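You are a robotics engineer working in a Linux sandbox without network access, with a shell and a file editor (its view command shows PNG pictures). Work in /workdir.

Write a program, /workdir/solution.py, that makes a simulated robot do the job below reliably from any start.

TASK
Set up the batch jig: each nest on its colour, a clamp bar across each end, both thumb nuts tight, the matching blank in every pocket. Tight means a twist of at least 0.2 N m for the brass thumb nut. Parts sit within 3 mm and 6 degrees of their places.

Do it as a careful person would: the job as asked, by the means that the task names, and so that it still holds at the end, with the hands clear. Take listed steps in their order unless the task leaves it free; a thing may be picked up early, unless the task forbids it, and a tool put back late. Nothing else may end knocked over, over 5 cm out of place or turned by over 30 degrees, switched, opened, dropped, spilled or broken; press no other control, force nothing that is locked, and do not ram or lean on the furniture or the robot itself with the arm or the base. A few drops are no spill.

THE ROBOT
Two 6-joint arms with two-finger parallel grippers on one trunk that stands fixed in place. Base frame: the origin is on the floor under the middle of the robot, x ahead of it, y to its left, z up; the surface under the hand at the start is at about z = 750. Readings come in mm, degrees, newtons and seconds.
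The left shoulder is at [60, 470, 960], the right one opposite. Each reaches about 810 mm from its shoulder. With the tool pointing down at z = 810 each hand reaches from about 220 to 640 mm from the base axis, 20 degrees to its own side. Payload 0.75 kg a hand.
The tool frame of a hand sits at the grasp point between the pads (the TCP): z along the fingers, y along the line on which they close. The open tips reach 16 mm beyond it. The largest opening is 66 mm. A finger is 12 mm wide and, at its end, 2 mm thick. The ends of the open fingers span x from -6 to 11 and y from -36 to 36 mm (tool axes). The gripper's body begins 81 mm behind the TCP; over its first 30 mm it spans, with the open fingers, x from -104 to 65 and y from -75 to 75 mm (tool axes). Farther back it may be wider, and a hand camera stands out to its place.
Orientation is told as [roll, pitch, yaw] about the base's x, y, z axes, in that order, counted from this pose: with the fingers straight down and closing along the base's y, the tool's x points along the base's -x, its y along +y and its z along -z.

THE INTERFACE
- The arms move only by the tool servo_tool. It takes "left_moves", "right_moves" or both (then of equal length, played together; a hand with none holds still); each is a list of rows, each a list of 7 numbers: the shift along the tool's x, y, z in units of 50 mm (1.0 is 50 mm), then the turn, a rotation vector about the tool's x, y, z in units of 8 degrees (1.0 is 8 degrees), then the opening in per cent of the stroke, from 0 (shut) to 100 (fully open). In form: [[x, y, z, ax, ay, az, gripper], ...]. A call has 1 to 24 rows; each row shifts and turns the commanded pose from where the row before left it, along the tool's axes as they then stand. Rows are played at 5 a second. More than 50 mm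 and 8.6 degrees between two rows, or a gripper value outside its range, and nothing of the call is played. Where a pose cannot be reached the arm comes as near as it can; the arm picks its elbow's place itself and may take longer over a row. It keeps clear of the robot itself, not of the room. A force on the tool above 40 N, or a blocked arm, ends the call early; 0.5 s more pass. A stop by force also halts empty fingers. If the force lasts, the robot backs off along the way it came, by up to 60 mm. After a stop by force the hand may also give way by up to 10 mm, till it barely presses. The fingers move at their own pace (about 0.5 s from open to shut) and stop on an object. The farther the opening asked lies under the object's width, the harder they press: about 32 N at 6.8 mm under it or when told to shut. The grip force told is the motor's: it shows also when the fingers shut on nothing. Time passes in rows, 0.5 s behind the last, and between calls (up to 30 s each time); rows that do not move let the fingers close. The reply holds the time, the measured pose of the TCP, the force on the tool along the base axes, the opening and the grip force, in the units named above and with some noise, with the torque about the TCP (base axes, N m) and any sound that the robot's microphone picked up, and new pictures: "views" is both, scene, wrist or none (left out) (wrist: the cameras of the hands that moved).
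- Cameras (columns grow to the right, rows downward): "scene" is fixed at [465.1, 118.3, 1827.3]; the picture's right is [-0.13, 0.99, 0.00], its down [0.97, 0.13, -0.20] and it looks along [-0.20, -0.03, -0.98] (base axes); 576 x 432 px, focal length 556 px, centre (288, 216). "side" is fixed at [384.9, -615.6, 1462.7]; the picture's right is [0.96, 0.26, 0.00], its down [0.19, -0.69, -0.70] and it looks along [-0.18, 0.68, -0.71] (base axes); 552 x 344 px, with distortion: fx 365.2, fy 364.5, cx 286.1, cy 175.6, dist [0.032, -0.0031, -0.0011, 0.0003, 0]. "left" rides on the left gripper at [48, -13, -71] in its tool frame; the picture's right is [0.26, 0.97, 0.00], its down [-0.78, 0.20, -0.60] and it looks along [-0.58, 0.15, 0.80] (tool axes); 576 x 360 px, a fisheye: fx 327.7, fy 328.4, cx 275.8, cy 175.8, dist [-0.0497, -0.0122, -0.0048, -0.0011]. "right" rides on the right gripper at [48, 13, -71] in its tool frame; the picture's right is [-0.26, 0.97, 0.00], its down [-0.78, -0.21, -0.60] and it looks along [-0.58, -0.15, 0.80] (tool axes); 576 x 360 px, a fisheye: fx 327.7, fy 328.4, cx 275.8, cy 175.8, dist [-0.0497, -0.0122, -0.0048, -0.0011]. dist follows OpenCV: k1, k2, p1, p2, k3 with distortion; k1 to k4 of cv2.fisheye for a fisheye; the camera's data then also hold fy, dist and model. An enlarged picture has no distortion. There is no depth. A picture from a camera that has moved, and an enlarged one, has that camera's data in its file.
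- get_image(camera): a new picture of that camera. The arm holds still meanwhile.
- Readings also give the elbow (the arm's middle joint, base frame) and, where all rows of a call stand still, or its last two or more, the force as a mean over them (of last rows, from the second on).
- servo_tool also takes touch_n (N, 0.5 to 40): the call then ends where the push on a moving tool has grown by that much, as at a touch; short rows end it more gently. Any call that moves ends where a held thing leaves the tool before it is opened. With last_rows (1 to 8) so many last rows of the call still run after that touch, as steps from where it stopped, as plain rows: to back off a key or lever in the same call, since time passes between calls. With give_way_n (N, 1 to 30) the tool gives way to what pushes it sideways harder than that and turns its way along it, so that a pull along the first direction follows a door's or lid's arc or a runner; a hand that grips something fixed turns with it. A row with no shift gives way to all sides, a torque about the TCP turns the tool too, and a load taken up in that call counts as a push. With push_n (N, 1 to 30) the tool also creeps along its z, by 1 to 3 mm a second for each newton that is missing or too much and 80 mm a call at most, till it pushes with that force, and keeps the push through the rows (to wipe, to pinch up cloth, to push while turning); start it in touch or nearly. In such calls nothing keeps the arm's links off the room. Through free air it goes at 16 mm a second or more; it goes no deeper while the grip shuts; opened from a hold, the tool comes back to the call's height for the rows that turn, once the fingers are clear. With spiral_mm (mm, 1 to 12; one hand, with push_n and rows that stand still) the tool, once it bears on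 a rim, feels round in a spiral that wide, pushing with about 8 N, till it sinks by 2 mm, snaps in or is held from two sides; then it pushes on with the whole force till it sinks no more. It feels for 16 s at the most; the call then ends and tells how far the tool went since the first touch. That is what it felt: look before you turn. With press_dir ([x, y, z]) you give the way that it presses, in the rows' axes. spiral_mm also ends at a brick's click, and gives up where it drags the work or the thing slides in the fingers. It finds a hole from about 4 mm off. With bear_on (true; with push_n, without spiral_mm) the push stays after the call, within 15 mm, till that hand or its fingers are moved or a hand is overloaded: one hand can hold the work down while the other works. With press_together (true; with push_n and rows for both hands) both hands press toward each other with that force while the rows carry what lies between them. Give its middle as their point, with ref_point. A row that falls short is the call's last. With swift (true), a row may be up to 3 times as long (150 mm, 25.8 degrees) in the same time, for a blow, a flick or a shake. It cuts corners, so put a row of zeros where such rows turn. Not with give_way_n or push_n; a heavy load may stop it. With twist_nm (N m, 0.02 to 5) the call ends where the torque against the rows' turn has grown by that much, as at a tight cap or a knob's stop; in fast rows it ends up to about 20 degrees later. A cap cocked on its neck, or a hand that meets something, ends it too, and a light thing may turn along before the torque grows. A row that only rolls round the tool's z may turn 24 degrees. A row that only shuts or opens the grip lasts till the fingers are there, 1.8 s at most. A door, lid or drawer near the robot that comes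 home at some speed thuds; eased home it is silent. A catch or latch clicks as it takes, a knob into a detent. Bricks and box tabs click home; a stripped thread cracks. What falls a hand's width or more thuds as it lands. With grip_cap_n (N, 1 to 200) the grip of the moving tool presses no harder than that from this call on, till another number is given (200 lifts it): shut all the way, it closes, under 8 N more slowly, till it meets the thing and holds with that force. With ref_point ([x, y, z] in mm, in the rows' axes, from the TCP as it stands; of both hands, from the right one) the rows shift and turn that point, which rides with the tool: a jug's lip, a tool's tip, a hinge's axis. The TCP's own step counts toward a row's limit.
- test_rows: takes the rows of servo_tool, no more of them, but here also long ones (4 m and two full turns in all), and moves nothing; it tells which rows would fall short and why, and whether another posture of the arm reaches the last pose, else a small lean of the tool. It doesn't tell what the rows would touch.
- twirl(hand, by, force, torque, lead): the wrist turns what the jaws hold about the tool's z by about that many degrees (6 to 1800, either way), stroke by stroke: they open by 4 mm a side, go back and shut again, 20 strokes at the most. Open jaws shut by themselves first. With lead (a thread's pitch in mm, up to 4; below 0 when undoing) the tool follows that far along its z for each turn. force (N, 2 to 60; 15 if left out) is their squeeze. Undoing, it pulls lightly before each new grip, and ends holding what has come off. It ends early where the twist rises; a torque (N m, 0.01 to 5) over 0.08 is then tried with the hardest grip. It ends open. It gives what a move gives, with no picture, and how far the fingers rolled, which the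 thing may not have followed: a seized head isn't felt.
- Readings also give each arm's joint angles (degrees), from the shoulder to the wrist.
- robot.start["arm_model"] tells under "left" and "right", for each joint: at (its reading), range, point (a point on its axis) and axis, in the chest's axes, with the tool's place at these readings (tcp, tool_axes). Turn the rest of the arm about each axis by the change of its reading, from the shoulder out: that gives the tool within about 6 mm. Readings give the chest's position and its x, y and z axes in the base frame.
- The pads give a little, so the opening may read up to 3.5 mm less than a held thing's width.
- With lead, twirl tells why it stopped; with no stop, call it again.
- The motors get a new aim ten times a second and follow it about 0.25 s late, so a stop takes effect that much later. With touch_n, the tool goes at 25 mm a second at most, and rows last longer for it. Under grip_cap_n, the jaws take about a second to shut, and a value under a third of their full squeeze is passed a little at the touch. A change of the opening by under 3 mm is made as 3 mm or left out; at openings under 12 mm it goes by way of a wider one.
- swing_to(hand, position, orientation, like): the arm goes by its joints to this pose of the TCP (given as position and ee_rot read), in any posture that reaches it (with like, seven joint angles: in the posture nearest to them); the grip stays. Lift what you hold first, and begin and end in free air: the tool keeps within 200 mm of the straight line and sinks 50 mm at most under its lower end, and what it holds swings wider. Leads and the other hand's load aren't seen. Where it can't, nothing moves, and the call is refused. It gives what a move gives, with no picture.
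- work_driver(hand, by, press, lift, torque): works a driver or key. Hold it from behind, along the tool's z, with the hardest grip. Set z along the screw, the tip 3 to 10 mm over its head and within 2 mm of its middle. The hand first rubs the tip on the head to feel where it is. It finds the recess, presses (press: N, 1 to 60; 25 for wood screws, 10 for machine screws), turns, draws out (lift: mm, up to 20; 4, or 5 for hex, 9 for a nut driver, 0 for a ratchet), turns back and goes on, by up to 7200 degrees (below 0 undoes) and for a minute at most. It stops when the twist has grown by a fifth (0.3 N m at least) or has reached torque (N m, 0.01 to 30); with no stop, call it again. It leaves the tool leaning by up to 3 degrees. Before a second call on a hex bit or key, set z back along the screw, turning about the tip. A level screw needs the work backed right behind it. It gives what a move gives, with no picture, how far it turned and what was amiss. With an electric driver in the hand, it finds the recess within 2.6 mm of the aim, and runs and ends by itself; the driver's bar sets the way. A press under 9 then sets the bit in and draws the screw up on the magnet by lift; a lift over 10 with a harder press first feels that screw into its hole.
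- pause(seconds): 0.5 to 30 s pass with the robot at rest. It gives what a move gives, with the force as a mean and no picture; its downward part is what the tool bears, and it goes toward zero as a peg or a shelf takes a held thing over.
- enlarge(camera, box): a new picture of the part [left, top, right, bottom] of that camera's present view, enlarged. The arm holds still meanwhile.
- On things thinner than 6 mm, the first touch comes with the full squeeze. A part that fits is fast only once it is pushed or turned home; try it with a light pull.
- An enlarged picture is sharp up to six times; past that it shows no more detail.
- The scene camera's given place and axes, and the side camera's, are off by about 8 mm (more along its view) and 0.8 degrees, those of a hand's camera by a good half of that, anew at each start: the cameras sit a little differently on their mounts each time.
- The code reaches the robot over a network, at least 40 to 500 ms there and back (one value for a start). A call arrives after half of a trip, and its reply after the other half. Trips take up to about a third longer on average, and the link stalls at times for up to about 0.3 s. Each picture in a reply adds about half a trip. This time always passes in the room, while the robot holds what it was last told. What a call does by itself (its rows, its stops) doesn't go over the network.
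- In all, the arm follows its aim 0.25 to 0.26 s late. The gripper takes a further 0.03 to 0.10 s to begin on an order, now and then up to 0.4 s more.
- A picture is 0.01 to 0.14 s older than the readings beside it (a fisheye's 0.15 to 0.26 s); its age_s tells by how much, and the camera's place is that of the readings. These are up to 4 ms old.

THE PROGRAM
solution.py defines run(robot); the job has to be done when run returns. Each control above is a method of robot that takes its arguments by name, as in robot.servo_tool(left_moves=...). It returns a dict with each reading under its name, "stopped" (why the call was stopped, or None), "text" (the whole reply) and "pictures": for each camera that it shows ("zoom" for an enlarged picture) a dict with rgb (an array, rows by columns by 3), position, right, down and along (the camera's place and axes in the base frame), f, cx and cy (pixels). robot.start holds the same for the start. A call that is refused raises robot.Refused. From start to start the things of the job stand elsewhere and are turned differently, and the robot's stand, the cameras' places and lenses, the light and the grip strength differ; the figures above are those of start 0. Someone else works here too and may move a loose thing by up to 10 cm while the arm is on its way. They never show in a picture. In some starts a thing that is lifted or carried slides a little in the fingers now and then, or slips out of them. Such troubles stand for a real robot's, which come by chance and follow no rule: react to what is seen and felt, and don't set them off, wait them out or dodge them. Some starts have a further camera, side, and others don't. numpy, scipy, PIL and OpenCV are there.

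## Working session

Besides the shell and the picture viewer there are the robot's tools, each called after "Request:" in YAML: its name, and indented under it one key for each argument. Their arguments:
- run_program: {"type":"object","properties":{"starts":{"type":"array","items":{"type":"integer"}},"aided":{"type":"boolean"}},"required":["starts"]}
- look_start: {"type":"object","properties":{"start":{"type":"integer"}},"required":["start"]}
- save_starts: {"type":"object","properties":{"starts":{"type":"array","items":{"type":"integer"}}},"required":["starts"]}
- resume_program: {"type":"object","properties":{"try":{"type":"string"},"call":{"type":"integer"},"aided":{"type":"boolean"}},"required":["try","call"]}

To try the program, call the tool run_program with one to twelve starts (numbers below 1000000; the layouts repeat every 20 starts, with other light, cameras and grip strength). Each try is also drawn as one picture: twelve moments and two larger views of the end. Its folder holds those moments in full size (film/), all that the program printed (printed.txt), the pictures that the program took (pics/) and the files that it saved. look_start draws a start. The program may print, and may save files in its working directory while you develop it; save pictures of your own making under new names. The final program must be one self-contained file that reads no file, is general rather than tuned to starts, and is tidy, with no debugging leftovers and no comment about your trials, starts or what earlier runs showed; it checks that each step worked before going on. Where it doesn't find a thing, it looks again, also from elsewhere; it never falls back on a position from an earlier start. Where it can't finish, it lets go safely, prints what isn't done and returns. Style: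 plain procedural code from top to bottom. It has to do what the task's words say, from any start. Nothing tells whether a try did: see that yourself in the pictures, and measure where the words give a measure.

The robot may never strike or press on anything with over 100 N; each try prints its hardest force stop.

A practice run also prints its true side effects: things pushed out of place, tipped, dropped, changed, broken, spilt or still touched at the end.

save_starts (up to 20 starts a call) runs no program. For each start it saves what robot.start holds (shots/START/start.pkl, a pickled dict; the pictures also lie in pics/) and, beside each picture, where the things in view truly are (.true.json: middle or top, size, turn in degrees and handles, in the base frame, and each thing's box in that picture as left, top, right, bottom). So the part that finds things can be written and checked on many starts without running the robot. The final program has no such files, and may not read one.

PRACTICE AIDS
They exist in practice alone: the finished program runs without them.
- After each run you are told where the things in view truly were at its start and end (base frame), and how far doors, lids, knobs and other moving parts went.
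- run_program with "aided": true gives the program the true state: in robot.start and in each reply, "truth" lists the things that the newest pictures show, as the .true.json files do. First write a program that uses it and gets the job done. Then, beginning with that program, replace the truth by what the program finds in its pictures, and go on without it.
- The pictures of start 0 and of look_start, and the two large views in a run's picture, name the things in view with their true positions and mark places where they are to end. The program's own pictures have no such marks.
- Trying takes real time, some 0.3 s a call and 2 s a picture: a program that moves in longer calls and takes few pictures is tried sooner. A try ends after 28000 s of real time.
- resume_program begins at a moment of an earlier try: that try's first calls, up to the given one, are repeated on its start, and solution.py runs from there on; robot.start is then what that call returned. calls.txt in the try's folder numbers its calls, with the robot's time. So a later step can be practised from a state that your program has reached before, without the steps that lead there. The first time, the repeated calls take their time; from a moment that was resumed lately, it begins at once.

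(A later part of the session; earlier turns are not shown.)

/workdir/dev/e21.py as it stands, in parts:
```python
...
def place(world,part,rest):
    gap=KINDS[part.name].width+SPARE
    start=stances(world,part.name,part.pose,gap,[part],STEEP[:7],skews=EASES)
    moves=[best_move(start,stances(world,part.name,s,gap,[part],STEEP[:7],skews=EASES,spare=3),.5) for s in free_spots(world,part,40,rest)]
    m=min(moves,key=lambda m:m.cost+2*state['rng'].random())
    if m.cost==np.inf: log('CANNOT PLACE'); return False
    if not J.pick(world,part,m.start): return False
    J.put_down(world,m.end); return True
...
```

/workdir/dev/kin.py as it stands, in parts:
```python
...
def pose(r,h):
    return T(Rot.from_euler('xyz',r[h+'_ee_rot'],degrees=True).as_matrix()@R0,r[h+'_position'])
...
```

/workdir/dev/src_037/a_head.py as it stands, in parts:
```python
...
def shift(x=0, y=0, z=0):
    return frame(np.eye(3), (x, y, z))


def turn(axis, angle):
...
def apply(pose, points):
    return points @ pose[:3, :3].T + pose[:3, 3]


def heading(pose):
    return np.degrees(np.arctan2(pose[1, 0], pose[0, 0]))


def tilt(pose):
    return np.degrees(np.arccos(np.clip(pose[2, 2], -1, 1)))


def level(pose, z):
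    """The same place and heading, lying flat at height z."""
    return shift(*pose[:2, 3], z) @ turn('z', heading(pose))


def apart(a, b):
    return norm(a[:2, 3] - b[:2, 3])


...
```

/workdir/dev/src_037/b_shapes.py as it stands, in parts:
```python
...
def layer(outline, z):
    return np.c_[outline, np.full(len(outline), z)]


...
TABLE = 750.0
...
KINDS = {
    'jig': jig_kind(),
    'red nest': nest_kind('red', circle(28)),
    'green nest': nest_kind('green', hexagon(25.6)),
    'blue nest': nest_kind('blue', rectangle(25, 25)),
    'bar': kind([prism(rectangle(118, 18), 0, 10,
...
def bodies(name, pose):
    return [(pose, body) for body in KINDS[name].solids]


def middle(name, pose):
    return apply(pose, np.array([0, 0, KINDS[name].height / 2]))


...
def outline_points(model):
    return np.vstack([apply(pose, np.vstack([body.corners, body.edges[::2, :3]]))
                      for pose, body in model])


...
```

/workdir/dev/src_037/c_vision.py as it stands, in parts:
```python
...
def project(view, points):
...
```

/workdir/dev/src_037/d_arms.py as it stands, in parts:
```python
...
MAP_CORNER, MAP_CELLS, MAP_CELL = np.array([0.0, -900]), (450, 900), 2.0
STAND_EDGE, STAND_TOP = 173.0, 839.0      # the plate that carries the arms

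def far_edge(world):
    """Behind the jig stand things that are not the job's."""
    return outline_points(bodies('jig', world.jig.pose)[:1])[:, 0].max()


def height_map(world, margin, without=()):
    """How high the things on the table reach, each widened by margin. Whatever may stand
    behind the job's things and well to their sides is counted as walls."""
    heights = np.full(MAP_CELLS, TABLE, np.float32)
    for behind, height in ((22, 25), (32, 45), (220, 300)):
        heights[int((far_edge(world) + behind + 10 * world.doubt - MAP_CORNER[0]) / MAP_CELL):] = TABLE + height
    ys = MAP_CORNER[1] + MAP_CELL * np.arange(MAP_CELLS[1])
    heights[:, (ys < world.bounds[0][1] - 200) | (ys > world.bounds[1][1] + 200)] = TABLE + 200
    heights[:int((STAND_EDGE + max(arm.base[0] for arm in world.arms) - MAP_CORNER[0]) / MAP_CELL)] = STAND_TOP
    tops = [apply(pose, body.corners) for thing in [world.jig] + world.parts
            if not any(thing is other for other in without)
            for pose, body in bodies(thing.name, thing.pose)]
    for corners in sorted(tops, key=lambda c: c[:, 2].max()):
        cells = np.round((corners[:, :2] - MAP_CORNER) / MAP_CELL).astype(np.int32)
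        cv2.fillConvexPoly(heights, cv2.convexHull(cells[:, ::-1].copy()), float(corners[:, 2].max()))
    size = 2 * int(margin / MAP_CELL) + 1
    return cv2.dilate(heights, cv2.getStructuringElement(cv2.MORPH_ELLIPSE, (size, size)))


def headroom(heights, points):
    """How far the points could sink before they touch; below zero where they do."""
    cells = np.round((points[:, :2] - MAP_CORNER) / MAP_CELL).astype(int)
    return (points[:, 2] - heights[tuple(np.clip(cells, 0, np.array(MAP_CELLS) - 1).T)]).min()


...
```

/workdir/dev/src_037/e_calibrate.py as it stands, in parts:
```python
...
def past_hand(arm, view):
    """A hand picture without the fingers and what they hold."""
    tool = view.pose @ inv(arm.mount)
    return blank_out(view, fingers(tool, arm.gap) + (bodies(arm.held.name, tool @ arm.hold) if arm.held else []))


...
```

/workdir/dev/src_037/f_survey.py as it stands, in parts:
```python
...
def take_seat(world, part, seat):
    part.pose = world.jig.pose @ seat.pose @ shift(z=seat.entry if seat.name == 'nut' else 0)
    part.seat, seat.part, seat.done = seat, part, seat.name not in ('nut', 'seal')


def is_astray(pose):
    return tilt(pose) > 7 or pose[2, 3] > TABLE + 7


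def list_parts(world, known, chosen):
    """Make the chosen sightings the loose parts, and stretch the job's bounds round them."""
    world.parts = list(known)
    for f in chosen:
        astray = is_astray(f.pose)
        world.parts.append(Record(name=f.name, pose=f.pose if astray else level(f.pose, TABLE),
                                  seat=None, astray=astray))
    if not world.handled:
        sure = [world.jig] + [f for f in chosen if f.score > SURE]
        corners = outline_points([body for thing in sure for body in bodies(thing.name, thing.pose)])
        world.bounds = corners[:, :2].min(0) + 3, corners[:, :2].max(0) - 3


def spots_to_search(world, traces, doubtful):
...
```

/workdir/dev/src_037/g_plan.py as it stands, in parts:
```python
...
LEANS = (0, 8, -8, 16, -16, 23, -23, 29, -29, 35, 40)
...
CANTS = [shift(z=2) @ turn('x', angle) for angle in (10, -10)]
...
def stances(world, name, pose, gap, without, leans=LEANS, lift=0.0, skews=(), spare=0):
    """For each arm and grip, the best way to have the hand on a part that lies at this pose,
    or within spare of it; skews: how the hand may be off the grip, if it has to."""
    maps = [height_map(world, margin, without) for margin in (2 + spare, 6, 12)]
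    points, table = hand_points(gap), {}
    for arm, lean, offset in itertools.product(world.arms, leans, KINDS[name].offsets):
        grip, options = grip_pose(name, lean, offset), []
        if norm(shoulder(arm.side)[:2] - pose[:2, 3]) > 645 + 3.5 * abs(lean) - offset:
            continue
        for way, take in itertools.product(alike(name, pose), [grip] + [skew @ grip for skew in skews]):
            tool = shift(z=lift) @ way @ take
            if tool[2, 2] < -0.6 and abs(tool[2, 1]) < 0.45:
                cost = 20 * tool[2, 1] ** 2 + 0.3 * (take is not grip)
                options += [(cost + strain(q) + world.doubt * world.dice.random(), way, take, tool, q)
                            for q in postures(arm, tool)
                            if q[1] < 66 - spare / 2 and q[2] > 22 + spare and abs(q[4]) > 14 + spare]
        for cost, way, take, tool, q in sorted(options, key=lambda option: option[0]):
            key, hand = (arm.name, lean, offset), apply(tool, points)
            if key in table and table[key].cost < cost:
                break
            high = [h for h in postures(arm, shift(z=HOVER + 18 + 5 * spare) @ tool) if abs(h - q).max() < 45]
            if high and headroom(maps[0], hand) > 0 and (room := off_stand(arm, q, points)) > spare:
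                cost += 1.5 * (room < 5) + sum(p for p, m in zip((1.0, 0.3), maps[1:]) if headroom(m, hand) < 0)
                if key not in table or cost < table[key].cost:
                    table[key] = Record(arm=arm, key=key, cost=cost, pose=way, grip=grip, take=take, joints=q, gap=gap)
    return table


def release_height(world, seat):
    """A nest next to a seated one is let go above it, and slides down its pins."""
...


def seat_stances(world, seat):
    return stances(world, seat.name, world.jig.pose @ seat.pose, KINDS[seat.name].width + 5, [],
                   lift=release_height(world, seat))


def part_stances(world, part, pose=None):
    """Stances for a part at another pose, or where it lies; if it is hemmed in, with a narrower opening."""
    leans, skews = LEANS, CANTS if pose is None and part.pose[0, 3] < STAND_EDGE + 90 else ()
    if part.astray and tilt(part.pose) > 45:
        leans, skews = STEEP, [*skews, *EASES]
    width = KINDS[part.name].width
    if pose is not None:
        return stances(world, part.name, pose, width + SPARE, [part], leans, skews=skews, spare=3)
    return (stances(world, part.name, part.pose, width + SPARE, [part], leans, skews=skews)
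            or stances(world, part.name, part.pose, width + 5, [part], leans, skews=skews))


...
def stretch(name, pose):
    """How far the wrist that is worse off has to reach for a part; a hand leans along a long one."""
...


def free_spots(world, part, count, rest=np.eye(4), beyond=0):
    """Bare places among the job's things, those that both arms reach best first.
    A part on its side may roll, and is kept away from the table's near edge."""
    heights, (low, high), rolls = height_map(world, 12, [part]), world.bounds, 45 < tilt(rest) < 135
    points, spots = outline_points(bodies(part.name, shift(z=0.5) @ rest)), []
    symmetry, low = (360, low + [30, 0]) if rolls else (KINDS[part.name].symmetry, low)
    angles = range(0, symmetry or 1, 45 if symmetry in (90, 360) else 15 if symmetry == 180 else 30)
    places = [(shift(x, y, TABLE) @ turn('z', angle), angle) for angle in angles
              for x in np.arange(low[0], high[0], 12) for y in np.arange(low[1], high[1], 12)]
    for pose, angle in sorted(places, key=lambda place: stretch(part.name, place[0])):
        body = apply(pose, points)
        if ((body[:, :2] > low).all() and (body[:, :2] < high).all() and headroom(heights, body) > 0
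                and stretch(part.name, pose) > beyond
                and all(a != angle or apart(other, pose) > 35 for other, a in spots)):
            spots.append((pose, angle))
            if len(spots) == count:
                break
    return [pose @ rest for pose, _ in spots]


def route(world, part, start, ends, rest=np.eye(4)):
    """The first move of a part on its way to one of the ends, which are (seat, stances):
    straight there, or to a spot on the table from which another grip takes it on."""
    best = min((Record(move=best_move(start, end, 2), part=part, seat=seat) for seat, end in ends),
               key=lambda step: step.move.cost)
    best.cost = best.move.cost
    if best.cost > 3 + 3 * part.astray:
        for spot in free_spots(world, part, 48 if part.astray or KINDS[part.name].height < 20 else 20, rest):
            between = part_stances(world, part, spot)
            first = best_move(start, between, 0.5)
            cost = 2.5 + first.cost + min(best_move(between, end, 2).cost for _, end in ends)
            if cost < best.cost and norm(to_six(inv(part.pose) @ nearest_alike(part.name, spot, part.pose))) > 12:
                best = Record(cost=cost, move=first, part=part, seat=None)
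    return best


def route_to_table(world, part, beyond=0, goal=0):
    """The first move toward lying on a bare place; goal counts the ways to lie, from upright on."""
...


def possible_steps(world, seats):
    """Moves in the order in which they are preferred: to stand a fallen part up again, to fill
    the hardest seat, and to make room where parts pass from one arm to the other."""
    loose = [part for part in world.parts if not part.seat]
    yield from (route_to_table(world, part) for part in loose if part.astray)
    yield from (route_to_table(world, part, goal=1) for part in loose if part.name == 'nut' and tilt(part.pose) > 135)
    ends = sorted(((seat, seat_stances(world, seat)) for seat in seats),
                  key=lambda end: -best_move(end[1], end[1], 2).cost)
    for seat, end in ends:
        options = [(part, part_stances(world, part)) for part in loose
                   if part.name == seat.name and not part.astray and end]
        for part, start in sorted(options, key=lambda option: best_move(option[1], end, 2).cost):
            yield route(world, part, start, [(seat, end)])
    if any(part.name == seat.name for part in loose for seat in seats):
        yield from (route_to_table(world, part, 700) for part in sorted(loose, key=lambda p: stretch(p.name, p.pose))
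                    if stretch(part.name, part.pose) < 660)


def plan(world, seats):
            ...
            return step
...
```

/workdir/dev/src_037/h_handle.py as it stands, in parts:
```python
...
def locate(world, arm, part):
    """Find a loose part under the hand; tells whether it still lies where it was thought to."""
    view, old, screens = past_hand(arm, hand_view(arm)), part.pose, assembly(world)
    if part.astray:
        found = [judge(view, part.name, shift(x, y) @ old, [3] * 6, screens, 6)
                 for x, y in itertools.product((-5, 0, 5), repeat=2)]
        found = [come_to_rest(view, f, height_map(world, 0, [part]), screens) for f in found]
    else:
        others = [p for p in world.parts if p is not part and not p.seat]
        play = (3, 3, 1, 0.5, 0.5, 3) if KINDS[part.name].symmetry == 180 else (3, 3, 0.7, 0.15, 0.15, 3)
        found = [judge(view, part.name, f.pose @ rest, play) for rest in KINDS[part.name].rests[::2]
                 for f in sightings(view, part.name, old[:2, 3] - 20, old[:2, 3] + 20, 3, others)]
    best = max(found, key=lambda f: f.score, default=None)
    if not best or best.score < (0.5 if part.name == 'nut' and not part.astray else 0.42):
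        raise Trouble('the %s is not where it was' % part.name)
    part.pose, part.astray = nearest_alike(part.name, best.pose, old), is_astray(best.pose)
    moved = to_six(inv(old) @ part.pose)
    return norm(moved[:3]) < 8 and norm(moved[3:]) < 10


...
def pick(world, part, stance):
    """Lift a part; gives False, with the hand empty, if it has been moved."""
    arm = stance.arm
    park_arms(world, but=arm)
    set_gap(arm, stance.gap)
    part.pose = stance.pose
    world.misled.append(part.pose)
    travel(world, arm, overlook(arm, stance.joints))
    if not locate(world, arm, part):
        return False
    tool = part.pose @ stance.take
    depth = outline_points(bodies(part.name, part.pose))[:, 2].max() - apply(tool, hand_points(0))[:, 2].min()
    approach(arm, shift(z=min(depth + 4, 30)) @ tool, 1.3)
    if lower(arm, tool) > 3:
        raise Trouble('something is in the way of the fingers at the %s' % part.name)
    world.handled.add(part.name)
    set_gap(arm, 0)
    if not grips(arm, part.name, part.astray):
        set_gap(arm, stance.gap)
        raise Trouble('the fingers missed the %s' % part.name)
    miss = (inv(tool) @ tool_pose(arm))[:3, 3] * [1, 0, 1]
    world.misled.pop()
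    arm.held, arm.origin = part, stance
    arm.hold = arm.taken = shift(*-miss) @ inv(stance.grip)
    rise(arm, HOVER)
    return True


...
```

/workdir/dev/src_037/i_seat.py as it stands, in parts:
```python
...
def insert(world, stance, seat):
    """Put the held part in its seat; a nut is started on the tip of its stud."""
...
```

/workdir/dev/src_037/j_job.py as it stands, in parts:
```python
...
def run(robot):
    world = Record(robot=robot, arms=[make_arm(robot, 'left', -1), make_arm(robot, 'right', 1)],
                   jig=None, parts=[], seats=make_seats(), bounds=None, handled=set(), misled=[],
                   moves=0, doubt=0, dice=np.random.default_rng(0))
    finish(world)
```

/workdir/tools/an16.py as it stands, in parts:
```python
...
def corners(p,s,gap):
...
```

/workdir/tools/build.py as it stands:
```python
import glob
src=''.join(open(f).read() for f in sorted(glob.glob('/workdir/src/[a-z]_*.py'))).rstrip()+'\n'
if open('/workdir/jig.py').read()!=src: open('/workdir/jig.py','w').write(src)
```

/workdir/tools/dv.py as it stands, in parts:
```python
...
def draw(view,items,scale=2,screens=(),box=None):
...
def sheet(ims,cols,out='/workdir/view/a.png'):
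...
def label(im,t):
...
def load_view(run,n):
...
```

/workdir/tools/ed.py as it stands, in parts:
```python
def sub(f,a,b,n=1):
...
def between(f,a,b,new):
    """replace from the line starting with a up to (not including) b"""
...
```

```bash
cd /workdir; cat > tools/an84.py <<'E'
from dv import *
ims=[]
j0=J.judge; best=[]
def jd(*a,**k):
    r=j0(*a,**k); best.append(r); return r
J.judge=jd
for n in (833,859,885,944,970,1029):
    v,w,arm,truth=load_view('038_start412',n)
    p=min((p for p in w.parts if p.name=='hexagon'),key=lambda p:norm(p.pose[:2,3]-[310,-33]))
    J.hand_view=lambda a:v; best.clear(); old=p.pose
    try: J.locate(w,arm,p); ok=True
    except Trouble: ok=False
    b=max(best,key=lambda r:r.score)
    print(n,ok,[(round(r.score,2),round(r.share,2),round(apart(r.pose,old),1)) for r in best])
    u=project(v,middle(p.name,old)[None])[0]; r=70
    for items in ([],[(bodies(p.name,b.pose),(0,255,255))]):
        a=draw(past_hand(arm,v),items,2)
        a=np.pad(a,((2*r,2*r),(2*r,2*r),(0,0)))[int(2*u[1]):int(2*u[1])+4*r,int(2*u[0]):int(2*u[0])+4*r]
        ims.append(label(a,'%d %.2f %.2f'%(n,b.score,b.share)))
sheet(ims,4)
E
cd tools; python an84.py
```

```text
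833 False [(np.float64(0.37), np.float64(0.38), np.float64(3.2)), (np.float64(0.14), np.float64(0.14), np.float64(23.1)), (np.float64(0.05), np.float64(0.06), np.float64(27.4)), (np.float64(0.38), np.float64(0.38), np.float64(3.1)), (np.float64(0.14), np.float64(0.14), np.float64(23.1)), (np.float64(0.06), np.float64(0.06), np.float64(28.4))]
859 False [(np.float64(0.37), np.float64(0.37), np.float64(2.7)), (np.float64(0.2), np.float64(0.21), np.float64(24.6)), (np.float64(0.05), np.float64(0.05), np.float64(19.1)), (np.float64(0.4), np.float64(0.41), np.float64(2.8)), (np.float64(0.21), np.float64(0.22), np.float64(25.6)), (np.float64(0.09), np.float64(0.09), np.float64(18.0))]
885 False [(np.float64(0.37), np.float64(0.37), np.float64(3.0)), (np.float64(0.1), np.float64(0.1), np.float64(10.6)), (np.float64(0.06), np.float64(0.06), np.float64(24.2)), (np.float64(0.37), np.float64(0.38), np.float64(3.3)), (np.float64(0.13), np.float64(0.14), np.float64(8.4)), (np.float64(0.06), np.float64(0.06), np.float64(24.1))]
944 False [(np.float64(0.34), np.float64(0.35), np.float64(2.6)), (np.float64(0.11), np.float64(0.11), np.float64(8.2)), (np.float64(0.11), np.float64(0.11), np.float64(17.8)), (np.float64(0.34), np.float64(0.35), np.float64(2.6)), (np.float64(0.12), np.float64(0.12), np.float64(5.9)), (np.float64(0.11), np.float64(0.11), np.float64(18.3))]
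970 True [(np.float64(0.42), np.float64(0.43), np.float64(3.3)), (np.float64(0.06), np.float64(0.06), np.float64(21.8)), (np.float64(0.09), np.float64(0.09), np.float64(21.8)), (np.float64(0.42), np.float64(0.43), np.float64(3.2)), (np.float64(0.09), np.float64(0.09), np.float64(21.6)), (np.float64(0.06), np.float64(0.06), np.float64(21.3))]
1029 False [(np.float64(0.38), np.float64(0.39), np.float64(3.3)), (np.float64(0.08), np.float64(0.08), np.float64(18.5)), (np.float64(0.08), np.float64(0.08), np.float64(23.8)), (np.float64(0.39), np.float64(0.39), np.float64(3.3)), (np.float64(0.08), np.float64(0.09), np.float64(24.2)), (np.float64(0.1), np.float64(0.1), np.float64(18.9))]
```

View /workdir/view/a.png

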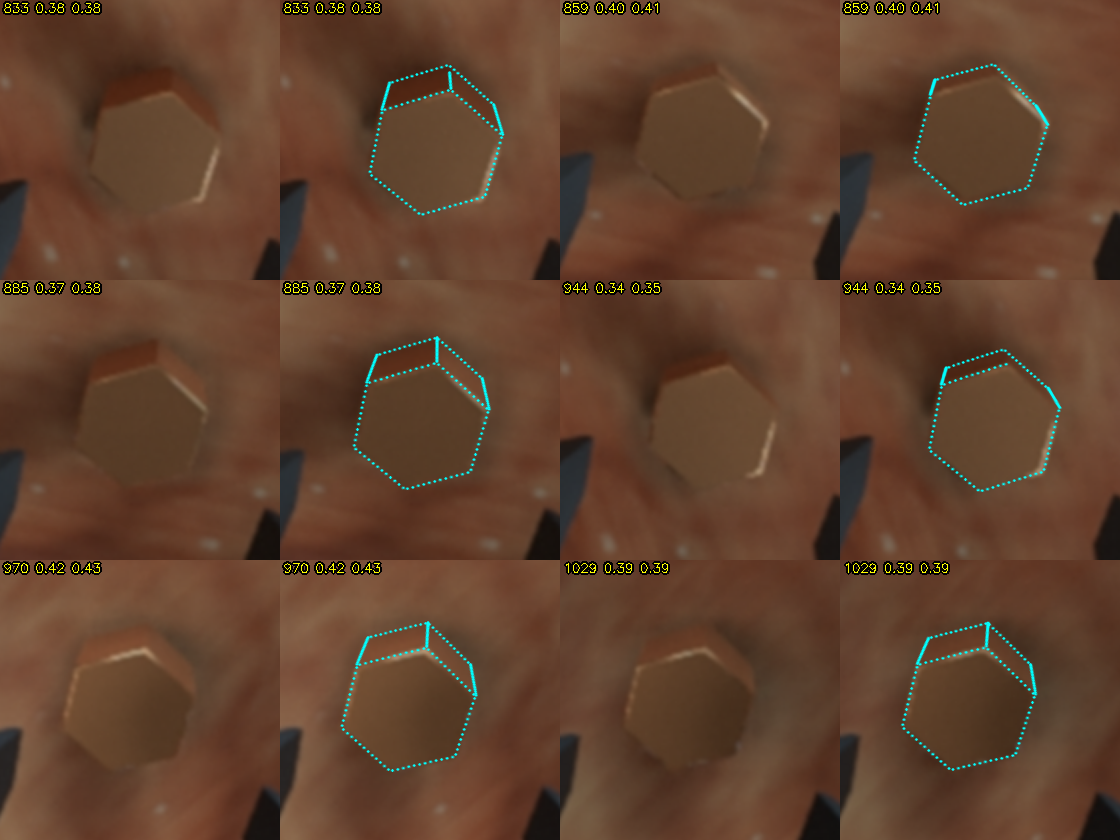

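```bash
cd /workdir; cat dev/e21.py; cat tools/an70.py; cat tools/an19.py; cat tools/ed.py; cat tools/build.py
```

```text
import sys; sys.path.insert(0,'/workdir/tools')
import wrap; from wrap import J, log, S, true_near
import numpy as np
from jig import *
state=dict(k=0,rng=None)
def place(world,part,rest):
    gap=KINDS[part.name].width+SPARE
    start=stances(world,part.name,part.pose,gap,[part],STEEP[:7],skews=EASES)
    moves=[best_move(start,stances(world,part.name,s,gap,[part],STEEP[:7],skews=EASES,spare=3),.5) for s in free_spots(world,part,40,rest)]
    m=min(moves,key=lambda m:m.cost+2*state['rng'].random())
    if m.cost==np.inf: log('CANNOT PLACE'); return False
    if not J.pick(world,part,m.start): return False
    J.put_down(world,m.end); return True
def drop(world,part):
    rng=state['rng']; start=part_stances(world,part); st=min(start.values(),key=lambda s:s.cost+abs(s.key[1])/30); arm=st.arm
    if not J.pick(world,part,st): return
    for _ in range(300):
        t=rng.random(); xy=(1-t)*part.pose[:2,3]+t*world.jig.pose[:2,3]; xy[0]=max(xy[0],world.bounds[0][0]+70)
        pose=shift(*xy,TABLE+50+25*t)@turn('z',rng.random()*360)@turn('y',rng.uniform(35,55))@DOWN
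        Q=[q for q in postures(arm,pose) if strain(q)<1.5]
        if Q and headroom(height_map(world,10,[part]),apply(pose,hand_points(50)))>5: break
    J.travel(world,arm,Q[0]); J.set_gap(arm,50); log('DROPPED',part.name,tool_pose(arm)[:3,3])
SCRIPT=[('nut',2),('seal',1),('hexagon',1),('nut',0),('seal',0),('nut',0),('hexagon',0),('nut',0),('cube',0),('seal',0)]
def work(world):
    state['rng']=state['rng'] or np.random.default_rng(int(abs(world.jig.pose[1,3])))
    if len(world.parts)<16: raise J.Trouble('MISSING PART %d'%len(world.parts))
    for n in range(12):
        astray=[p for p in world.parts if p.astray and not p.seat]
        if not astray: break
        step=J.plan(world,[s for s in world.seats if s.name==astray[0].name][:1])
        if step.part is not astray[0]: log('STUCK'); raise J.Trouble('STUCK')
        if J.pick(world,step.part,step.move.start): J.put_down(world,step.move.end)
    k=state['k']
    if state.get('verify')!=k and k:
        state['verify']=k; raise J.Trouble('VERIFY')
    log('RECOVERED',k)
    if k==len(SCRIPT): return
    state['k']+=1; name,mode=SCRIPT[k]; world.seats[6+k].done=True
    part=sorted((p for p in world.parts if p.name==name and not p.seat),key=lambda p:stretch(name,p.pose))[k%2*(name!='nut')]
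    log('CASE',k,name,mode)
    if mode==0: drop(world,part)
    for m in range(1,mode+1):
        if not place(world,part,KINDS[name].rests[m]): break
    raise J.Trouble('FORGET')
J.work=work; J.inspect=lambda w:None
src=wrap.SRC[wrap.SRC.index('def finish('):wrap.SRC.index('def run(')].replace('< 30','< 60').replace("world.doubt = min(0.3 * setbacks.count(setbacks[-1]), 1.5)","world.doubt = min(0.3 * setbacks.count(setbacks[-1]), 1.5) * (str(reason) != 'VERIFY')")
exec(src,J.__dict__)
run=wrap.run
from dv import *
C=pickle.load(open('/workdir/view/fallen.pkl','rb')); a,b=int(sys.argv[1]),int(sys.argv[2]); bad=0;N=0;T=0
only=[int(x) for x in sys.argv[3:]]
for k,(s,w,i) in enumerate(C):
    if k%b!=a or (only and k not in only): continue
    p=w.parts[i]; head='%d s%d %s t%.0f %s'%(k,s,p.name,tilt(p.pose),p.pose[:2,3].round()); out=[]; t0=time.time()
    for n in range(4):
        r=route_to_table(w,p)
        if r.cost==np.inf and tilt(p.pose)>135: r=route_to_table(w,p,goal=1)
        if r.cost==np.inf: out.append('FAIL start=%s'%list({k[:2] for k in part_stances(w,p)})); bad+=1; break
        out.append('%s%d:%.1f'%(r.move.start.key[0][0],r.move.start.key[1],r.move.cost)); p.pose=r.move.end.pose; p.astray=tilt(p.pose)>45
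        if not p.astray: break
    N+=1; T+=len(out)
    if len(out)>(1 if 't90' in head else 2) or 'FAIL' in out[-1] or only: print(head,' '.join(out),'%.0fs'%(time.time()-t0),flush=True)
print('bad',bad,'of',N,'moves',T)
from dv import *
W=pickle.load(open('/workdir/view/worlds.pkl','rb')); tot=0;N=0
for s in range(100,120) if len(sys.argv)<2 else map(int,sys.argv[1:]):
    world=W[s]; world.handled=set()
    t0=time.time(); out=[]
    try:
      for n in range(40):
        left=[s_ for s_ in world.seats if not s_.part]
        if not left: break
        b=plan(world,[s_ for s_ in left if s_.stage==left[0].stage]); m=b.move
        lean=m.start.key[1]; out.append('%s%s%s%d/%d%s:%.1f'%(b.part.name[:1] if 'nest' not in b.part.name else b.part.name[0].upper(),'>' if b.seat else '~',m.start.arm.name[0].upper(),lean,-m.start.key[2],'c' if abs(m.start.take-m.start.grip).max()>.01 else '',m.cost))
        b.part.pose=m.end.pose; tot+=m.cost; N+=1
        if b.seat: b.seat.part=b.part; b.part.seat=b.seat
    except Trouble as e: out.append('TROUBLE %s'%e)
    print(s,'%.0fs'%(time.time()-t0),len(out),' '.join(o for o in out if '~' in o or 'TRO' in o or 'c:' in o or len(sys.argv)==2 or float(o.split(':')[1])>1.5),flush=True)
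print(tot,N)
def sub(f,a,b,n=1):
    f='/workdir/src/'+f if '/' not in f else f
    s=open(f).read(); assert s.count(a)>=1,(f,a)
    if n==1: assert s.count(a)==1,(f,a,s.count(a))
    open(f,'w').write(s.replace(a,b))
def between(f,a,b,new):
    """replace from the line starting with a up to (not including) b"""
    f='/workdir/src/'+f if '/' not in f else f
    s=open(f).read(); i=s.index(a); j=s.index(b,i+1) if b else len(s)
    open(f,'w').write(s[:i]+new+s[j:])
import glob
src=''.join(open(f).read() for f in sorted(glob.glob('/workdir/src/[a-z]_*.py'))).rstrip()+'\n'
if open('/workdir/jig.py').read()!=src: open('/workdir/jig.py','w').write(src)
```

View /workdir/runs/037_start419/film.png

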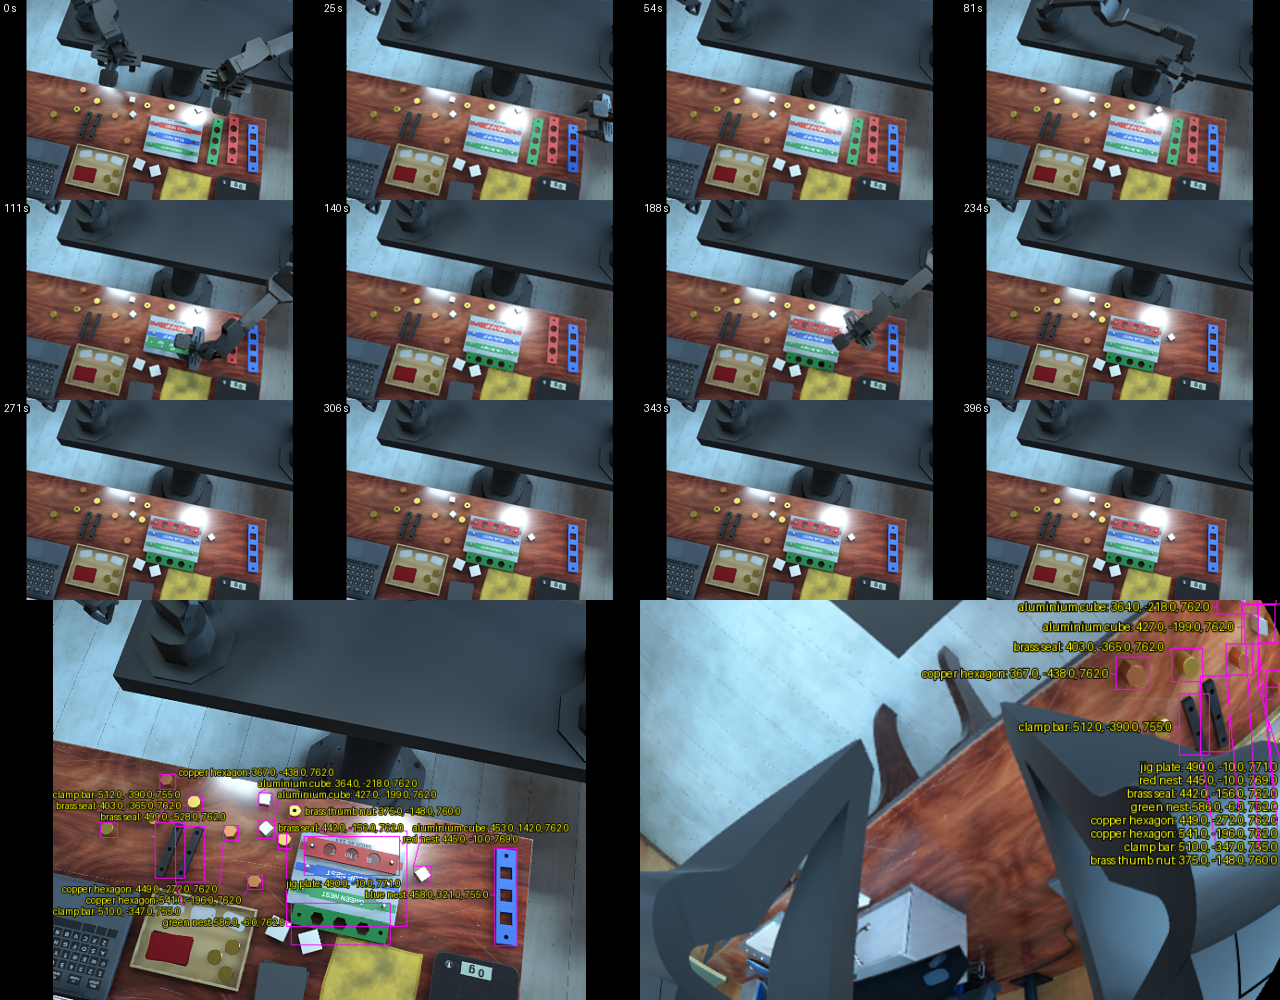

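```bash
cd /workdir/tools; cat > an85.py <<'E'
"""make landing cases for long parts"""
from dv import *
import copy
from scipy.optimize import linprog
W=pickle.load(open('/workdir/view/worlds.pkl','rb')); rng=np.random.default_rng(1); C=[]
def true_map(w,without):
    h=np.full(MAP_CELLS,TABLE,np.float32)
    tops=[apply(pose,b.corners) for t in [w.jig]+w.parts if t is not without for pose,b in bodies(t.name,t.pose)]
    for c in sorted(tops,key=lambda c:c[:,2].max()):
        cells=np.round((c[:,:2]-MAP_CORNER)/MAP_CELL).astype(np.int32)
        cv2.fillConvexPoly(h,cv2.convexHull(cells[:,::-1].copy()),float(c[:,2].max()))
    return h
def land(w,p,xy,hd):
    L,B=KINDS[p.name].solids[0].corners[:,:2].max(0); h=true_map(w,p)
    g=np.array(list(itertools.product(np.linspace(-L,L,60),np.linspace(-B,B,14))))
    pose=shift(*xy,0)@turn('z',hd)
    P=apply(pose,layer(g,0)); c=np.round((P[:,:2]-MAP_CORNER)/MAP_CELL).astype(int); z=h[tuple(c.T)]
    r=linprog([1,0,0],A_ub=-np.c_[np.ones(len(g)),g],b_ub=-z,bounds=[(None,None)]*3)
    z0,a,b=r.x
    if abs(b)>.55 or abs(a)>.45: return None
    return shift(*xy,z0)@turn('z',hd)@turn('y',-np.degrees(np.arctan(a)))@turn('x',np.degrees(np.arctan(b)))
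for s in range(100,120):
    w=W[s]; w.handled=set()
    for n in range(12):
        left=[x for x in w.seats if not x.part]
        if left[0].stage>2: break
        b=plan(w,[x for x in left if x.stage==left[0].stage]); m=b.move
        if b.seat:
            a,e=m.start.pose,m.end.pose; k=0
            while k<3:
                t=min(1,rng.uniform(.3,1.3)); xy=(1-t)*a[:2,3]+t*e[:2,3]+rng.normal(0,[22,10]); d=(heading(e)-heading(a)+180)%360-180
                pose=land(w,b.part,xy,heading(a)+t*d+rng.normal(0,8))
                if pose is None: continue
                w2=copy.deepcopy(w); i=[q is b.part for q in w.parts].index(True); w2.parts[i].pose=pose; w2.parts[i].astray=is_astray(pose); w2.handled={b.part.name}
                C.append((s,w2,i)); k+=1
        b.part.pose=m.end.pose
        if b.seat: b.seat.part=b.part; b.part.seat=b.seat
pickle.dump(C,open('/workdir/view/landed.pkl','wb')); print(len(C))
E
cat > an86.py <<'E'
from dv import *
C=pickle.load(open('/workdir/view/landed.pkl','rb')); a,b=int(sys.argv[1]),int(sys.argv[2]); bad=0;N=0
only=[int(x) for x in sys.argv[3:]]
for k,(s,w,i) in enumerate(C):
    if k%b!=a or (only and k not in only): continue
    p=w.parts[i]; w.doubt=.3; rel=inv(w.jig.pose)@p.pose
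    head='%d s%d %s at %s rel %s h%.0f tiltx %.0f tilty %.0f behind %.0f'%(k,s,p.name,p.pose[:3,3].round(),rel[:2,3].round(),heading(rel),np.degrees(np.arcsin(p.pose[2,0])),np.degrees(np.arcsin(p.pose[2,1])),outline_points(bodies(p.name,p.pose))[:,0].max()-far_edge(w))
    st=part_stances(w,p); N+=1
    if p.astray: r=route_to_table(w,p)
    else:
        seat=next(x for x in w.seats if x.name==p.name and not x.part); r=route(w,p,st,[(seat,seat_stances(w,seat))])
    if r.cost==np.inf: bad+=1; print(head,'astray' if p.astray else 'flat','FAIL',len(st),flush=True)
    elif only: print(head,r.cost,r.move.start.key)
print('bad',bad,'of',N)
E
nproc; time python an85.py; for i in 0 1 2 3; do OMP_NUM_THREADS=1 python an86.py $i 4 > /tmp/o$i.txt & done; wait; cat /tmp/o[0-3].txt | sort -n
```

```text
2
300
bad 3 of 75
bad 3 of 75
bad 3 of 75
bad 5 of 75
22 s101 blue nest at [406. 115. 783.] rel [ 25. -34.] h5 tiltx 0 tilty -28 behind -80 astray FAIL 0
51 s103 blue nest at [399. 194. 789.] rel [-4.  9.] h-5 tiltx 2 tilty -29 behind -38 astray FAIL 0
52 s103 blue nest at [385. 181. 791.] rel [ 9. -5.] h8 tiltx 4 tilty 27 behind -51 astray FAIL 0
81 s105 blue nest at [536.  72. 785.] rel [-32.  -4.] h159 tiltx 2 tilty 29 behind -25 astray FAIL 0
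99 s106 bar at [591. 128. 760.] rel [122.   7.] h-81 tiltx -6 tilty -26 behind 30 astray FAIL 0
181 s112 green nest at [397. 140. 762.] rel [11. 84.] h-3 tiltx 1 tilty -26 behind 27 astray FAIL 0
195 s113 green nest at [497. 115. 780.] rel [-25.  57.] h-180 tiltx 9 tilty -0 behind -1 astray FAIL 47
196 s113 green nest at [439. 119. 782.] rel [-29.  -1.] h168 tiltx 11 tilty -0 behind -39 astray FAIL 76
197 s113 green nest at [449. 172. 791.] rel [-82.   9.] h128 tiltx 0 tilty 7 behind 21 astray FAIL 50
202 s113 blue nest at [402. 262. 762.] rel [-172.  -38.] h55 tiltx 1 tilty -28 behind -23 astray FAIL 0
236 s115 bar at [503.  77. 764.] rel [113.  13.] h91 tiltx 0 tilty 0 behind -6 astray FAIL 0
256 s117 red nest at [329. 104. 778.] rel [-38.  64.] h11 tiltx -10 tilty -27 behind -51 astray FAIL 0
264 s117 bar at [503.  43. 750.] rel [140.  12.] h-96 tiltx -0 tilty 0 behind 41 flat FAIL 0
298 s119 bar at [ 497. -122.  764.] rel [112.   7.] h89 tiltx 0 tilty 0 behind -12 astray FAIL 0
real	1m44.446s
user	1m39.061s
sys	0m4.822s
```

```bash
cd /workdir/tools; cat > an87.py <<'E'
from dv import *
w=pickle.load(open('/workdir/runs/038_start412/ck/0416.pkl','rb'))
p=next(p for p in w.parts if p.name=='nut' and not p.seat); print(p.pose[:3,3],far_edge(w),w.bounds)
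for d in (0,.3):
    w.doubt=d; st=part_stances(w,p); print(d,{k:round(s.cost,1) for k,s in st.items()})
W=pickle.load(open('/workdir/view/worlds.pkl','rb'))
for s,w in W.items():
    e=far_edge(w); print(s,np.round(w.bounds[0]),np.round(w.bounds[1]),round(e),[(p.name,round(outline_points(bodies(p.name,p.pose))[:,0].max()-e)) for p in w.parts if outline_points(bodies(p.name,p.pose))[:,0].max()>e+8])
E
python an87.py; python an19.py
```

```text
[ 435.77 -334.88  750.  ] 416.51068516420855 (array([ 219.03, -345.06]), array([445.9, 483. ]))
0 {}
0.3 {}
100 [ 291. -304.] [523. 545.] 518 [('blue nest', 8), ('bar', 8)]
101 [ 279. -339.] [523. 482.] 518 []
102 [ 346. -288.] [575. 537.] 568 [('bar', 10)]
103 [ 242. -349.] [472. 538.] 468 []
104 [ 248. -426.] [465. 448.] 468 []
105 [ 387. -497.] [623. 401.] 618 [('red nest', 8)]
106 [ 346. -449.] [586. 452.] 585 []
107 [ 291. -445.] [523. 416.] 518 [('seal', 8)]
108 [ 349. -332.] [571. 542.] 568 []
109 [ 333. -372.] [573. 479.] 568 []
110 [ 248. -468.] [472. 412.] 468 []
111 [ 348. -498.] [565. 398.] 568 []
112 [ 196. -359.] [416. 471.] 395 [('red nest', 24), ('seal', 11), ('blue nest', 24), ('cube', 10), ('green nest', 23), ('bar', 22), ('bar', 16), ('nut', 24)]
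113 [ 300. -444.] [538. 439.] 518 [('green nest', 23)]
114 [ 199. -328.] [418. 544.] 418 []
115 [ 352. -310.] [594. 531.] 568 [('green nest', 29)]
116 [ 283. -345.] [534. 536.] 518 [('green nest', 19), ('bar', 13)]
117 [ 247. -439.] [477. 385.] 480 []
118 [ 290. -359.] [524. 472.] 518 [('blue nest', 9)]
119 [ 333. -538.] [568. 349.] 568 []
100 11s 22 b~R8/0:0.0 b~R8/0:0.0 n>R29/0:2.2 c>L23/0:1.9 c~R0/0:0.0 s~R0/0:0.0 c~R0/0:0.0 s~R-8/0:0.0
101 10s 20 b~R0/0:0.0 b~R0/0:0.0 h>L-29/0:2.5 h~R0/0:0.0 s>R23/0:1.7 s~R0/0:0.0
102 12s 23 b~R8/0:0.0 b~R8/0:0.0 n~R0/0:0.0 h~R16/0:0.3 h~R0/0:0.0 s>L23/0:2.5 c~R0/0:0.0 s~R0/0:0.0
103 11s 21 b~R16/0:0.2 b~R-16/0:0.2 n~R-8/0:0.0 h~R-8/0:0.0 c~R0/0:0.0
104 7s 18 b~R-8/0:0.0 n~R-8/0:0.0 h>R-29/0:2.3 c>R-23/0:1.9 h>R-16/0:2.1
105 13s 22 G>L-29/70:13.0 B>L-29/0:2.1 c~R0/0:0.0 b~R0/0:0.0 n~R-8/0:0.1 c>R40/0:8.2 h>L40/0:5.7 h~R0/0:0.0 h>L23/0:1.6 h~R0/0:0.0 h>L29/0:4.5 c>L-23/0:1.7 c~R0/0:0.0 s>R29/0:2.4
106 10s 23 b~R0/0:0.0 b>R-23/22:2.8 n~R0/0:0.0 h~R0/0:0.0 c~R29/0:0.6 h~R0/0:0.0 s>R23/0:1.7 c~R0/0:0.0 h~R0/0:0.0 s>R29/0:2.5
107 7s 19 b~R0/0:0.0 n>R35/0:2.7 h>L35/0:2.8 c>R-23/0:1.9 h~R-8/0:0.0 c~R-8/0:0.0
108 11s 23 b~R16/22:0.8 b~R16/22:0.6 n~R0/0:0.0 h>L35/0:2.9 h~R0/0:0.0 c~R0/0:0.0 c~R0/0:0.0 s~R16/0:0.1
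109 17s 25 b~R0/0:0.0 b~L35/40:1.5 b~R8/22:0.3 b~L35/40:1.5 n>R29/0:1.8 n~R0/0:0.0 h~R0/0:0.0 s~R0/0:0.0 h~R0/0:0.0 s~R0/0:0.0
110 7s 18 b~R-16/22:0.4 n~R0/0:0.0 c>R-23/0:1.9 h>R-16/0:2.0
111 9s 22 G>L-29/0:2.1 b~R-23/22:0.5 n~R0/0:0.0 h>R23/0:2.5 c>R23/0:1.8 h~R0/0:0.0 h~R0/0:0.0 h>L16/0:1.6 c~R0/0:0.0 c~R0/0:0.0
112 6s 17 b~R0/0:0.2 n>R8/0:1.9 s>R35/0:2.8 h>L23/0:1.7
113 9s 21 b~R-16/0:0.5 n~R-8/0:0.1 c>R23/0:1.8 h>L23/0:2.2 c~R0/0:0.0 h~R0/0:0.0 c~R0/0:0.3
114 10s 20 b~R0/0c:0.9 n~R-8/0:0.0 c>L8/0c:1.5 h~R0/0:0.0 c~R0/0:0.0
115 11s 22 b~R-16/22:0.5 b~R-16/22:0.5 n~R-16/0:0.2 h~R0/0:0.0 h~R0/0:0.0 s>L23/0:1.8 c~R0/0:0.0 s>L35/0:3.4
116 9s 19 b~R8/0:0.0 b~R8/22:0.6 n>R29/0:2.2 c~R0/0:0.0
117 5s 17 h~R-8/0:0.0
118 12s 22 b~R0/0:0.0 b~R0/0:0.0 h~R-8/0:0.0 h~R0/0:0.0 s>R23/0:1.6 c~R-8/0:0.0 s~R0/0:0.0
119 9s 17 G>L40/24:6.2 B>L-23/0:1.6 b~R23/40:3.1 n>R35/0:2.6 h>R35/0:4.2 h>R16/0:3.1 h>R23/0:4.1 c>R-16/0:1.8
282.2677572955074 411
```

```bash
cd /workdir/tools; cat > /tmp/e.py <<'E'
import sys; sys.path.insert(0,'/workdir/tools')
from ed import *
between('d_arms.py','def far_edge(world):','    ys = MAP_CORNER[1]','''def far_side(thing):
    return outline_points(bodies(thing.name, thing.pose))[:, 0].max()


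def far_edge(world):
    """Behind the jig and the row of its parts stand things that are not the job's."""
    return far_side(world.jig) + world.overhang


def height_map(world, margin, without=()):
    """How high the things on the table reach, each widened by margin. Whatever may stand behind the
    job's things and well to their sides is counted as walls; in doubt they yield to a part left out."""
    heights = np.full(MAP_CELLS, TABLE, np.float32)
    edge = max([far_edge(world)] + [far_side(part) for part in without if part and world.doubt > 0.5])
    for behind, height in ((22, 25), (32, 45), (220, 300)):
        heights[int((edge + behind + 10 * world.doubt - MAP_CORNER[0]) / MAP_CELL):] = TABLE + height
''')
sub('f_survey.py','''        world.bounds = corners[:, :2].min(0) + 3, corners[:, :2].max(0) - 3
''','''        world.bounds = corners[:, :2].min(0) + 3, corners[:, :2].max(0) - 3
        world.overhang = max(min(sorted(map(far_side, sure))[-3:]) - far_side(world.jig) - 8, 0)
''')
sub('f_survey.py','''    part.seat, seat.part, seat.done = seat, part, seat.name not in ('nut', 'seal')
''','''    part.seat, seat.part, seat.done, world.doubt = seat, part, seat.name not in ('nut', 'seal'), 0
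''')
sub('j_job.py','''bounds=None, handled=set(), misled=[],
                   moves=0,''','''bounds=None, overhang=0, handled=set(),
                   vacated=[], misled=[], moves=0,''')
sub('g_plan.py','''    maps = [height_map(world, margin, without) for margin in (2 + spare, 6, 12)]''',
'''    maps = [height_map(world, margin, without) for margin in (spare + 2 * (world.doubt < 1), 6, 12)]''')
sub('g_plan.py','''    return stances(world, seat.name, world.jig.pose @ seat.pose, KINDS[seat.name].width + 5, [],
                   lift=release_height(world, seat))''','''    strays = [part for part in world.parts if part.name == seat.name and part.astray]
    return stances(world, seat.name, world.jig.pose @ seat.pose, KINDS[seat.name].width + 5, strays,
                   lift=release_height(world, seat))''')
sub('g_plan.py','''    leans, skews = LEANS, CANTS if pose is None and part.pose[0, 3] < STAND_EDGE + 90 else ()''',
'''    leans, skews = LEANS, CANTS if pose is None and (part.astray or part.pose[0, 3] < STAND_EDGE + 90) else ()''')
between('g_plan.py','def free_spots(','def route(','''def free_spots(world, part, count, rest=np.eye(4), beyond=0):
    """Bare places among the job's things, or where such a part lay; those that both arms reach best
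    come first. A part on its side may roll, and is kept away from the table's near edge."""
    heights, (low, high), rolls = height_map(world, 12, [part]), world.bounds, 45 < tilt(rest) < 135
    points, spots = outline_points(bodies(part.name, shift(z=0.5) @ rest)), []
    symmetry, low = (360, low + [30, 0]) if rolls else (KINDS[part.name].symmetry, low)
    angles = range(0, symmetry or 1, 45 if symmetry in (90, 360) else 15 if symmetry == 180 else 30)
    places = [(shift(x, y, TABLE) @ turn('z', angle), angle) for angle in angles
              for x in np.arange(low[0], high[0], 12) for y in np.arange(low[1], high[1], 12)]
    places += [(pose, None) for name, pose in world.vacated if name == part.name and symmetry == 180]
    for pose, angle in sorted(places, key=lambda place: stretch(part.name, place[0])):
        body = apply(pose, points)
        if ((angle is None or (body[:, :2] > low).all() and (body[:, :2] < high).all())
                and headroom(heights, body) > 0 and stretch(part.name, pose) > beyond
                and all(a != angle or apart(other, pose) > 35 for other, a in spots)):
            spots.append((pose, angle))
            if len(spots) == count:
                break
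    return [pose @ rest for pose, _ in spots]


''')
sub('g_plan.py','''if part.name == seat.name and not part.astray and end]''','''if part.name == seat.name and tilt(part.pose) < 45 and end]''')
sub('g_plan.py','''    if any(part.name == seat.name for part in loose for seat in seats):
''','''    if any(world.doubt > 1 or part_stances(world, part) for part in loose if part.name in [s.name for s in seats]):
''')
sub('h_handle.py','''    world.misled.pop()
''','''    world.misled.pop()
    if not part.astray:
        world.vacated.append((part.name, level(part.pose, TABLE)))
''')
sub('h_handle.py','''    best = max(found, key=lambda f: f.score, default=None)
    if not best or best.score < (0.5 if part.name == 'nut' and not part.astray else 0.42):
''','''    best = max(found, key=lambda f: f.score, default=None)
    rival = max((f.score for f in found if apart(f.pose, best.pose) > 5), default=1)
    least = 0.42 if part.astray else 0.5 if part.name == 'nut' else np.clip(1.5 * rival, 0.3, 0.42)
    if not best or best.score < least:
''')
sub('h_handle.py','''    """Find a loose part under the hand; tells whether it still lies where it was thought to."""''',
'''    """Find a loose part under the hand; tells whether it still lies where it was thought to.
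    A faint one, of the table's own colour, passes if nothing near it looks nearly as likely."""''')
E
python /tmp/e.py
cat > fixpk.py <<'E'
from dv import *
W=pickle.load(open('/workdir/view/worlds.pkl','rb'))
def fix(w,w0):
    w.overhang=max(min(sorted(map(far_side,[w0.jig]+w0.parts))[-3:])-far_side(w0.jig)-8,0)
    w.vacated=[] if w is w0 else [(p.name,p.pose) for p in w0.parts]
for s,w in W.items(): fix(w,w); print(s,round(w.overhang),end='; ')
pickle.dump(W,open('/workdir/view/worlds.pkl','wb'))
for f in ('landed','fallen'):
    C=pickle.load(open('/workdir/view/%s.pkl'%f,'rb'))
    for s,w,i in C: fix(w,W[s])
    pickle.dump(C,open('/workdir/view/%s.pkl'%f,'wb'))
E
python fixpk.py
cat > an86.py <<'E'
from dv import *
C=pickle.load(open('/workdir/view/landed.pkl','rb')); a,b=int(sys.argv[1]),int(sys.argv[2]); bad=0;N=0
only=[int(x) for x in sys.argv[3:]]
for k,(s,w,i) in enumerate(C):
    if k%b!=a or (only and k not in only): continue
    p=w.parts[i]; rel=inv(w.jig.pose)@p.pose; N+=1
    head='%d s%d %s at %s rel %s h%.0f tiltx %.0f tilty %.0f behind %.0f'%(k,s,p.name,p.pose[:3,3].round(),rel[:2,3].round(),heading(rel),np.degrees(np.arcsin(p.pose[2,0])),np.degrees(np.arcsin(p.pose[2,1])),far_side(p)-far_edge(w))
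    seat=[x for x in w.seats if x.name==p.name and not x.part]
    for w.doubt in (.3,.6,.9,1.2):
        try: r=plan(w,seat); break
        except Trouble: r=None
    if r is None: bad+=1; print(head,'FAIL',flush=True)
    elif only or w.doubt>.3 or r.part.name!=p.name or (r.seat and r.part.astray): print(head,w.doubt,r.part.name,'SEAT' if r.seat else 'table',round(r.cost,1),r.move.start.key,flush=True)
print('bad',bad,'of',N)
E
for i in 0 1; do OMP_NUM_THREADS=1 python an86.py $i 2 > /tmp/o$i.txt & done; wait; cat /tmp/o[0-1].txt | sort -n
```

```text
100 0; 101 0; 102 0; 103 0; 104 0; 105 0; 106 0; 107 0; 108 0; 109 0; 110 0; 111 0; 112 16; 113 0; 114 0; 115 0; 116 0; 117 0; 118 0; 119 0; bad 0 of 150
bad 0 of 150
181 s112 green nest at [397. 140. 762.] rel [11. 84.] h-3 tiltx 1 tilty -26 behind 11 0.6 green nest table 9.3 ('left', 0, -70)
195 s113 green nest at [497. 115. 780.] rel [-25.  57.] h-180 tiltx 9 tilty -0 behind -1 0.3 green nest SEAT 0.4 ('left', 0, 0)
196 s113 green nest at [439. 119. 782.] rel [-29.  -1.] h168 tiltx 11 tilty -0 behind -39 0.3 green nest SEAT 0.4 ('left', 0, 0)
197 s113 green nest at [449. 172. 791.] rel [-82.   9.] h128 tiltx 0 tilty 7 behind 21 0.3 green nest SEAT 0.5 ('left', 0, 0)
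298 s119 bar at [ 497. -122.  764.] rel [112.   7.] h89 tiltx 0 tilty 0 behind -12 1.2 bar SEAT 4.1 ('right', -8, -22)
```

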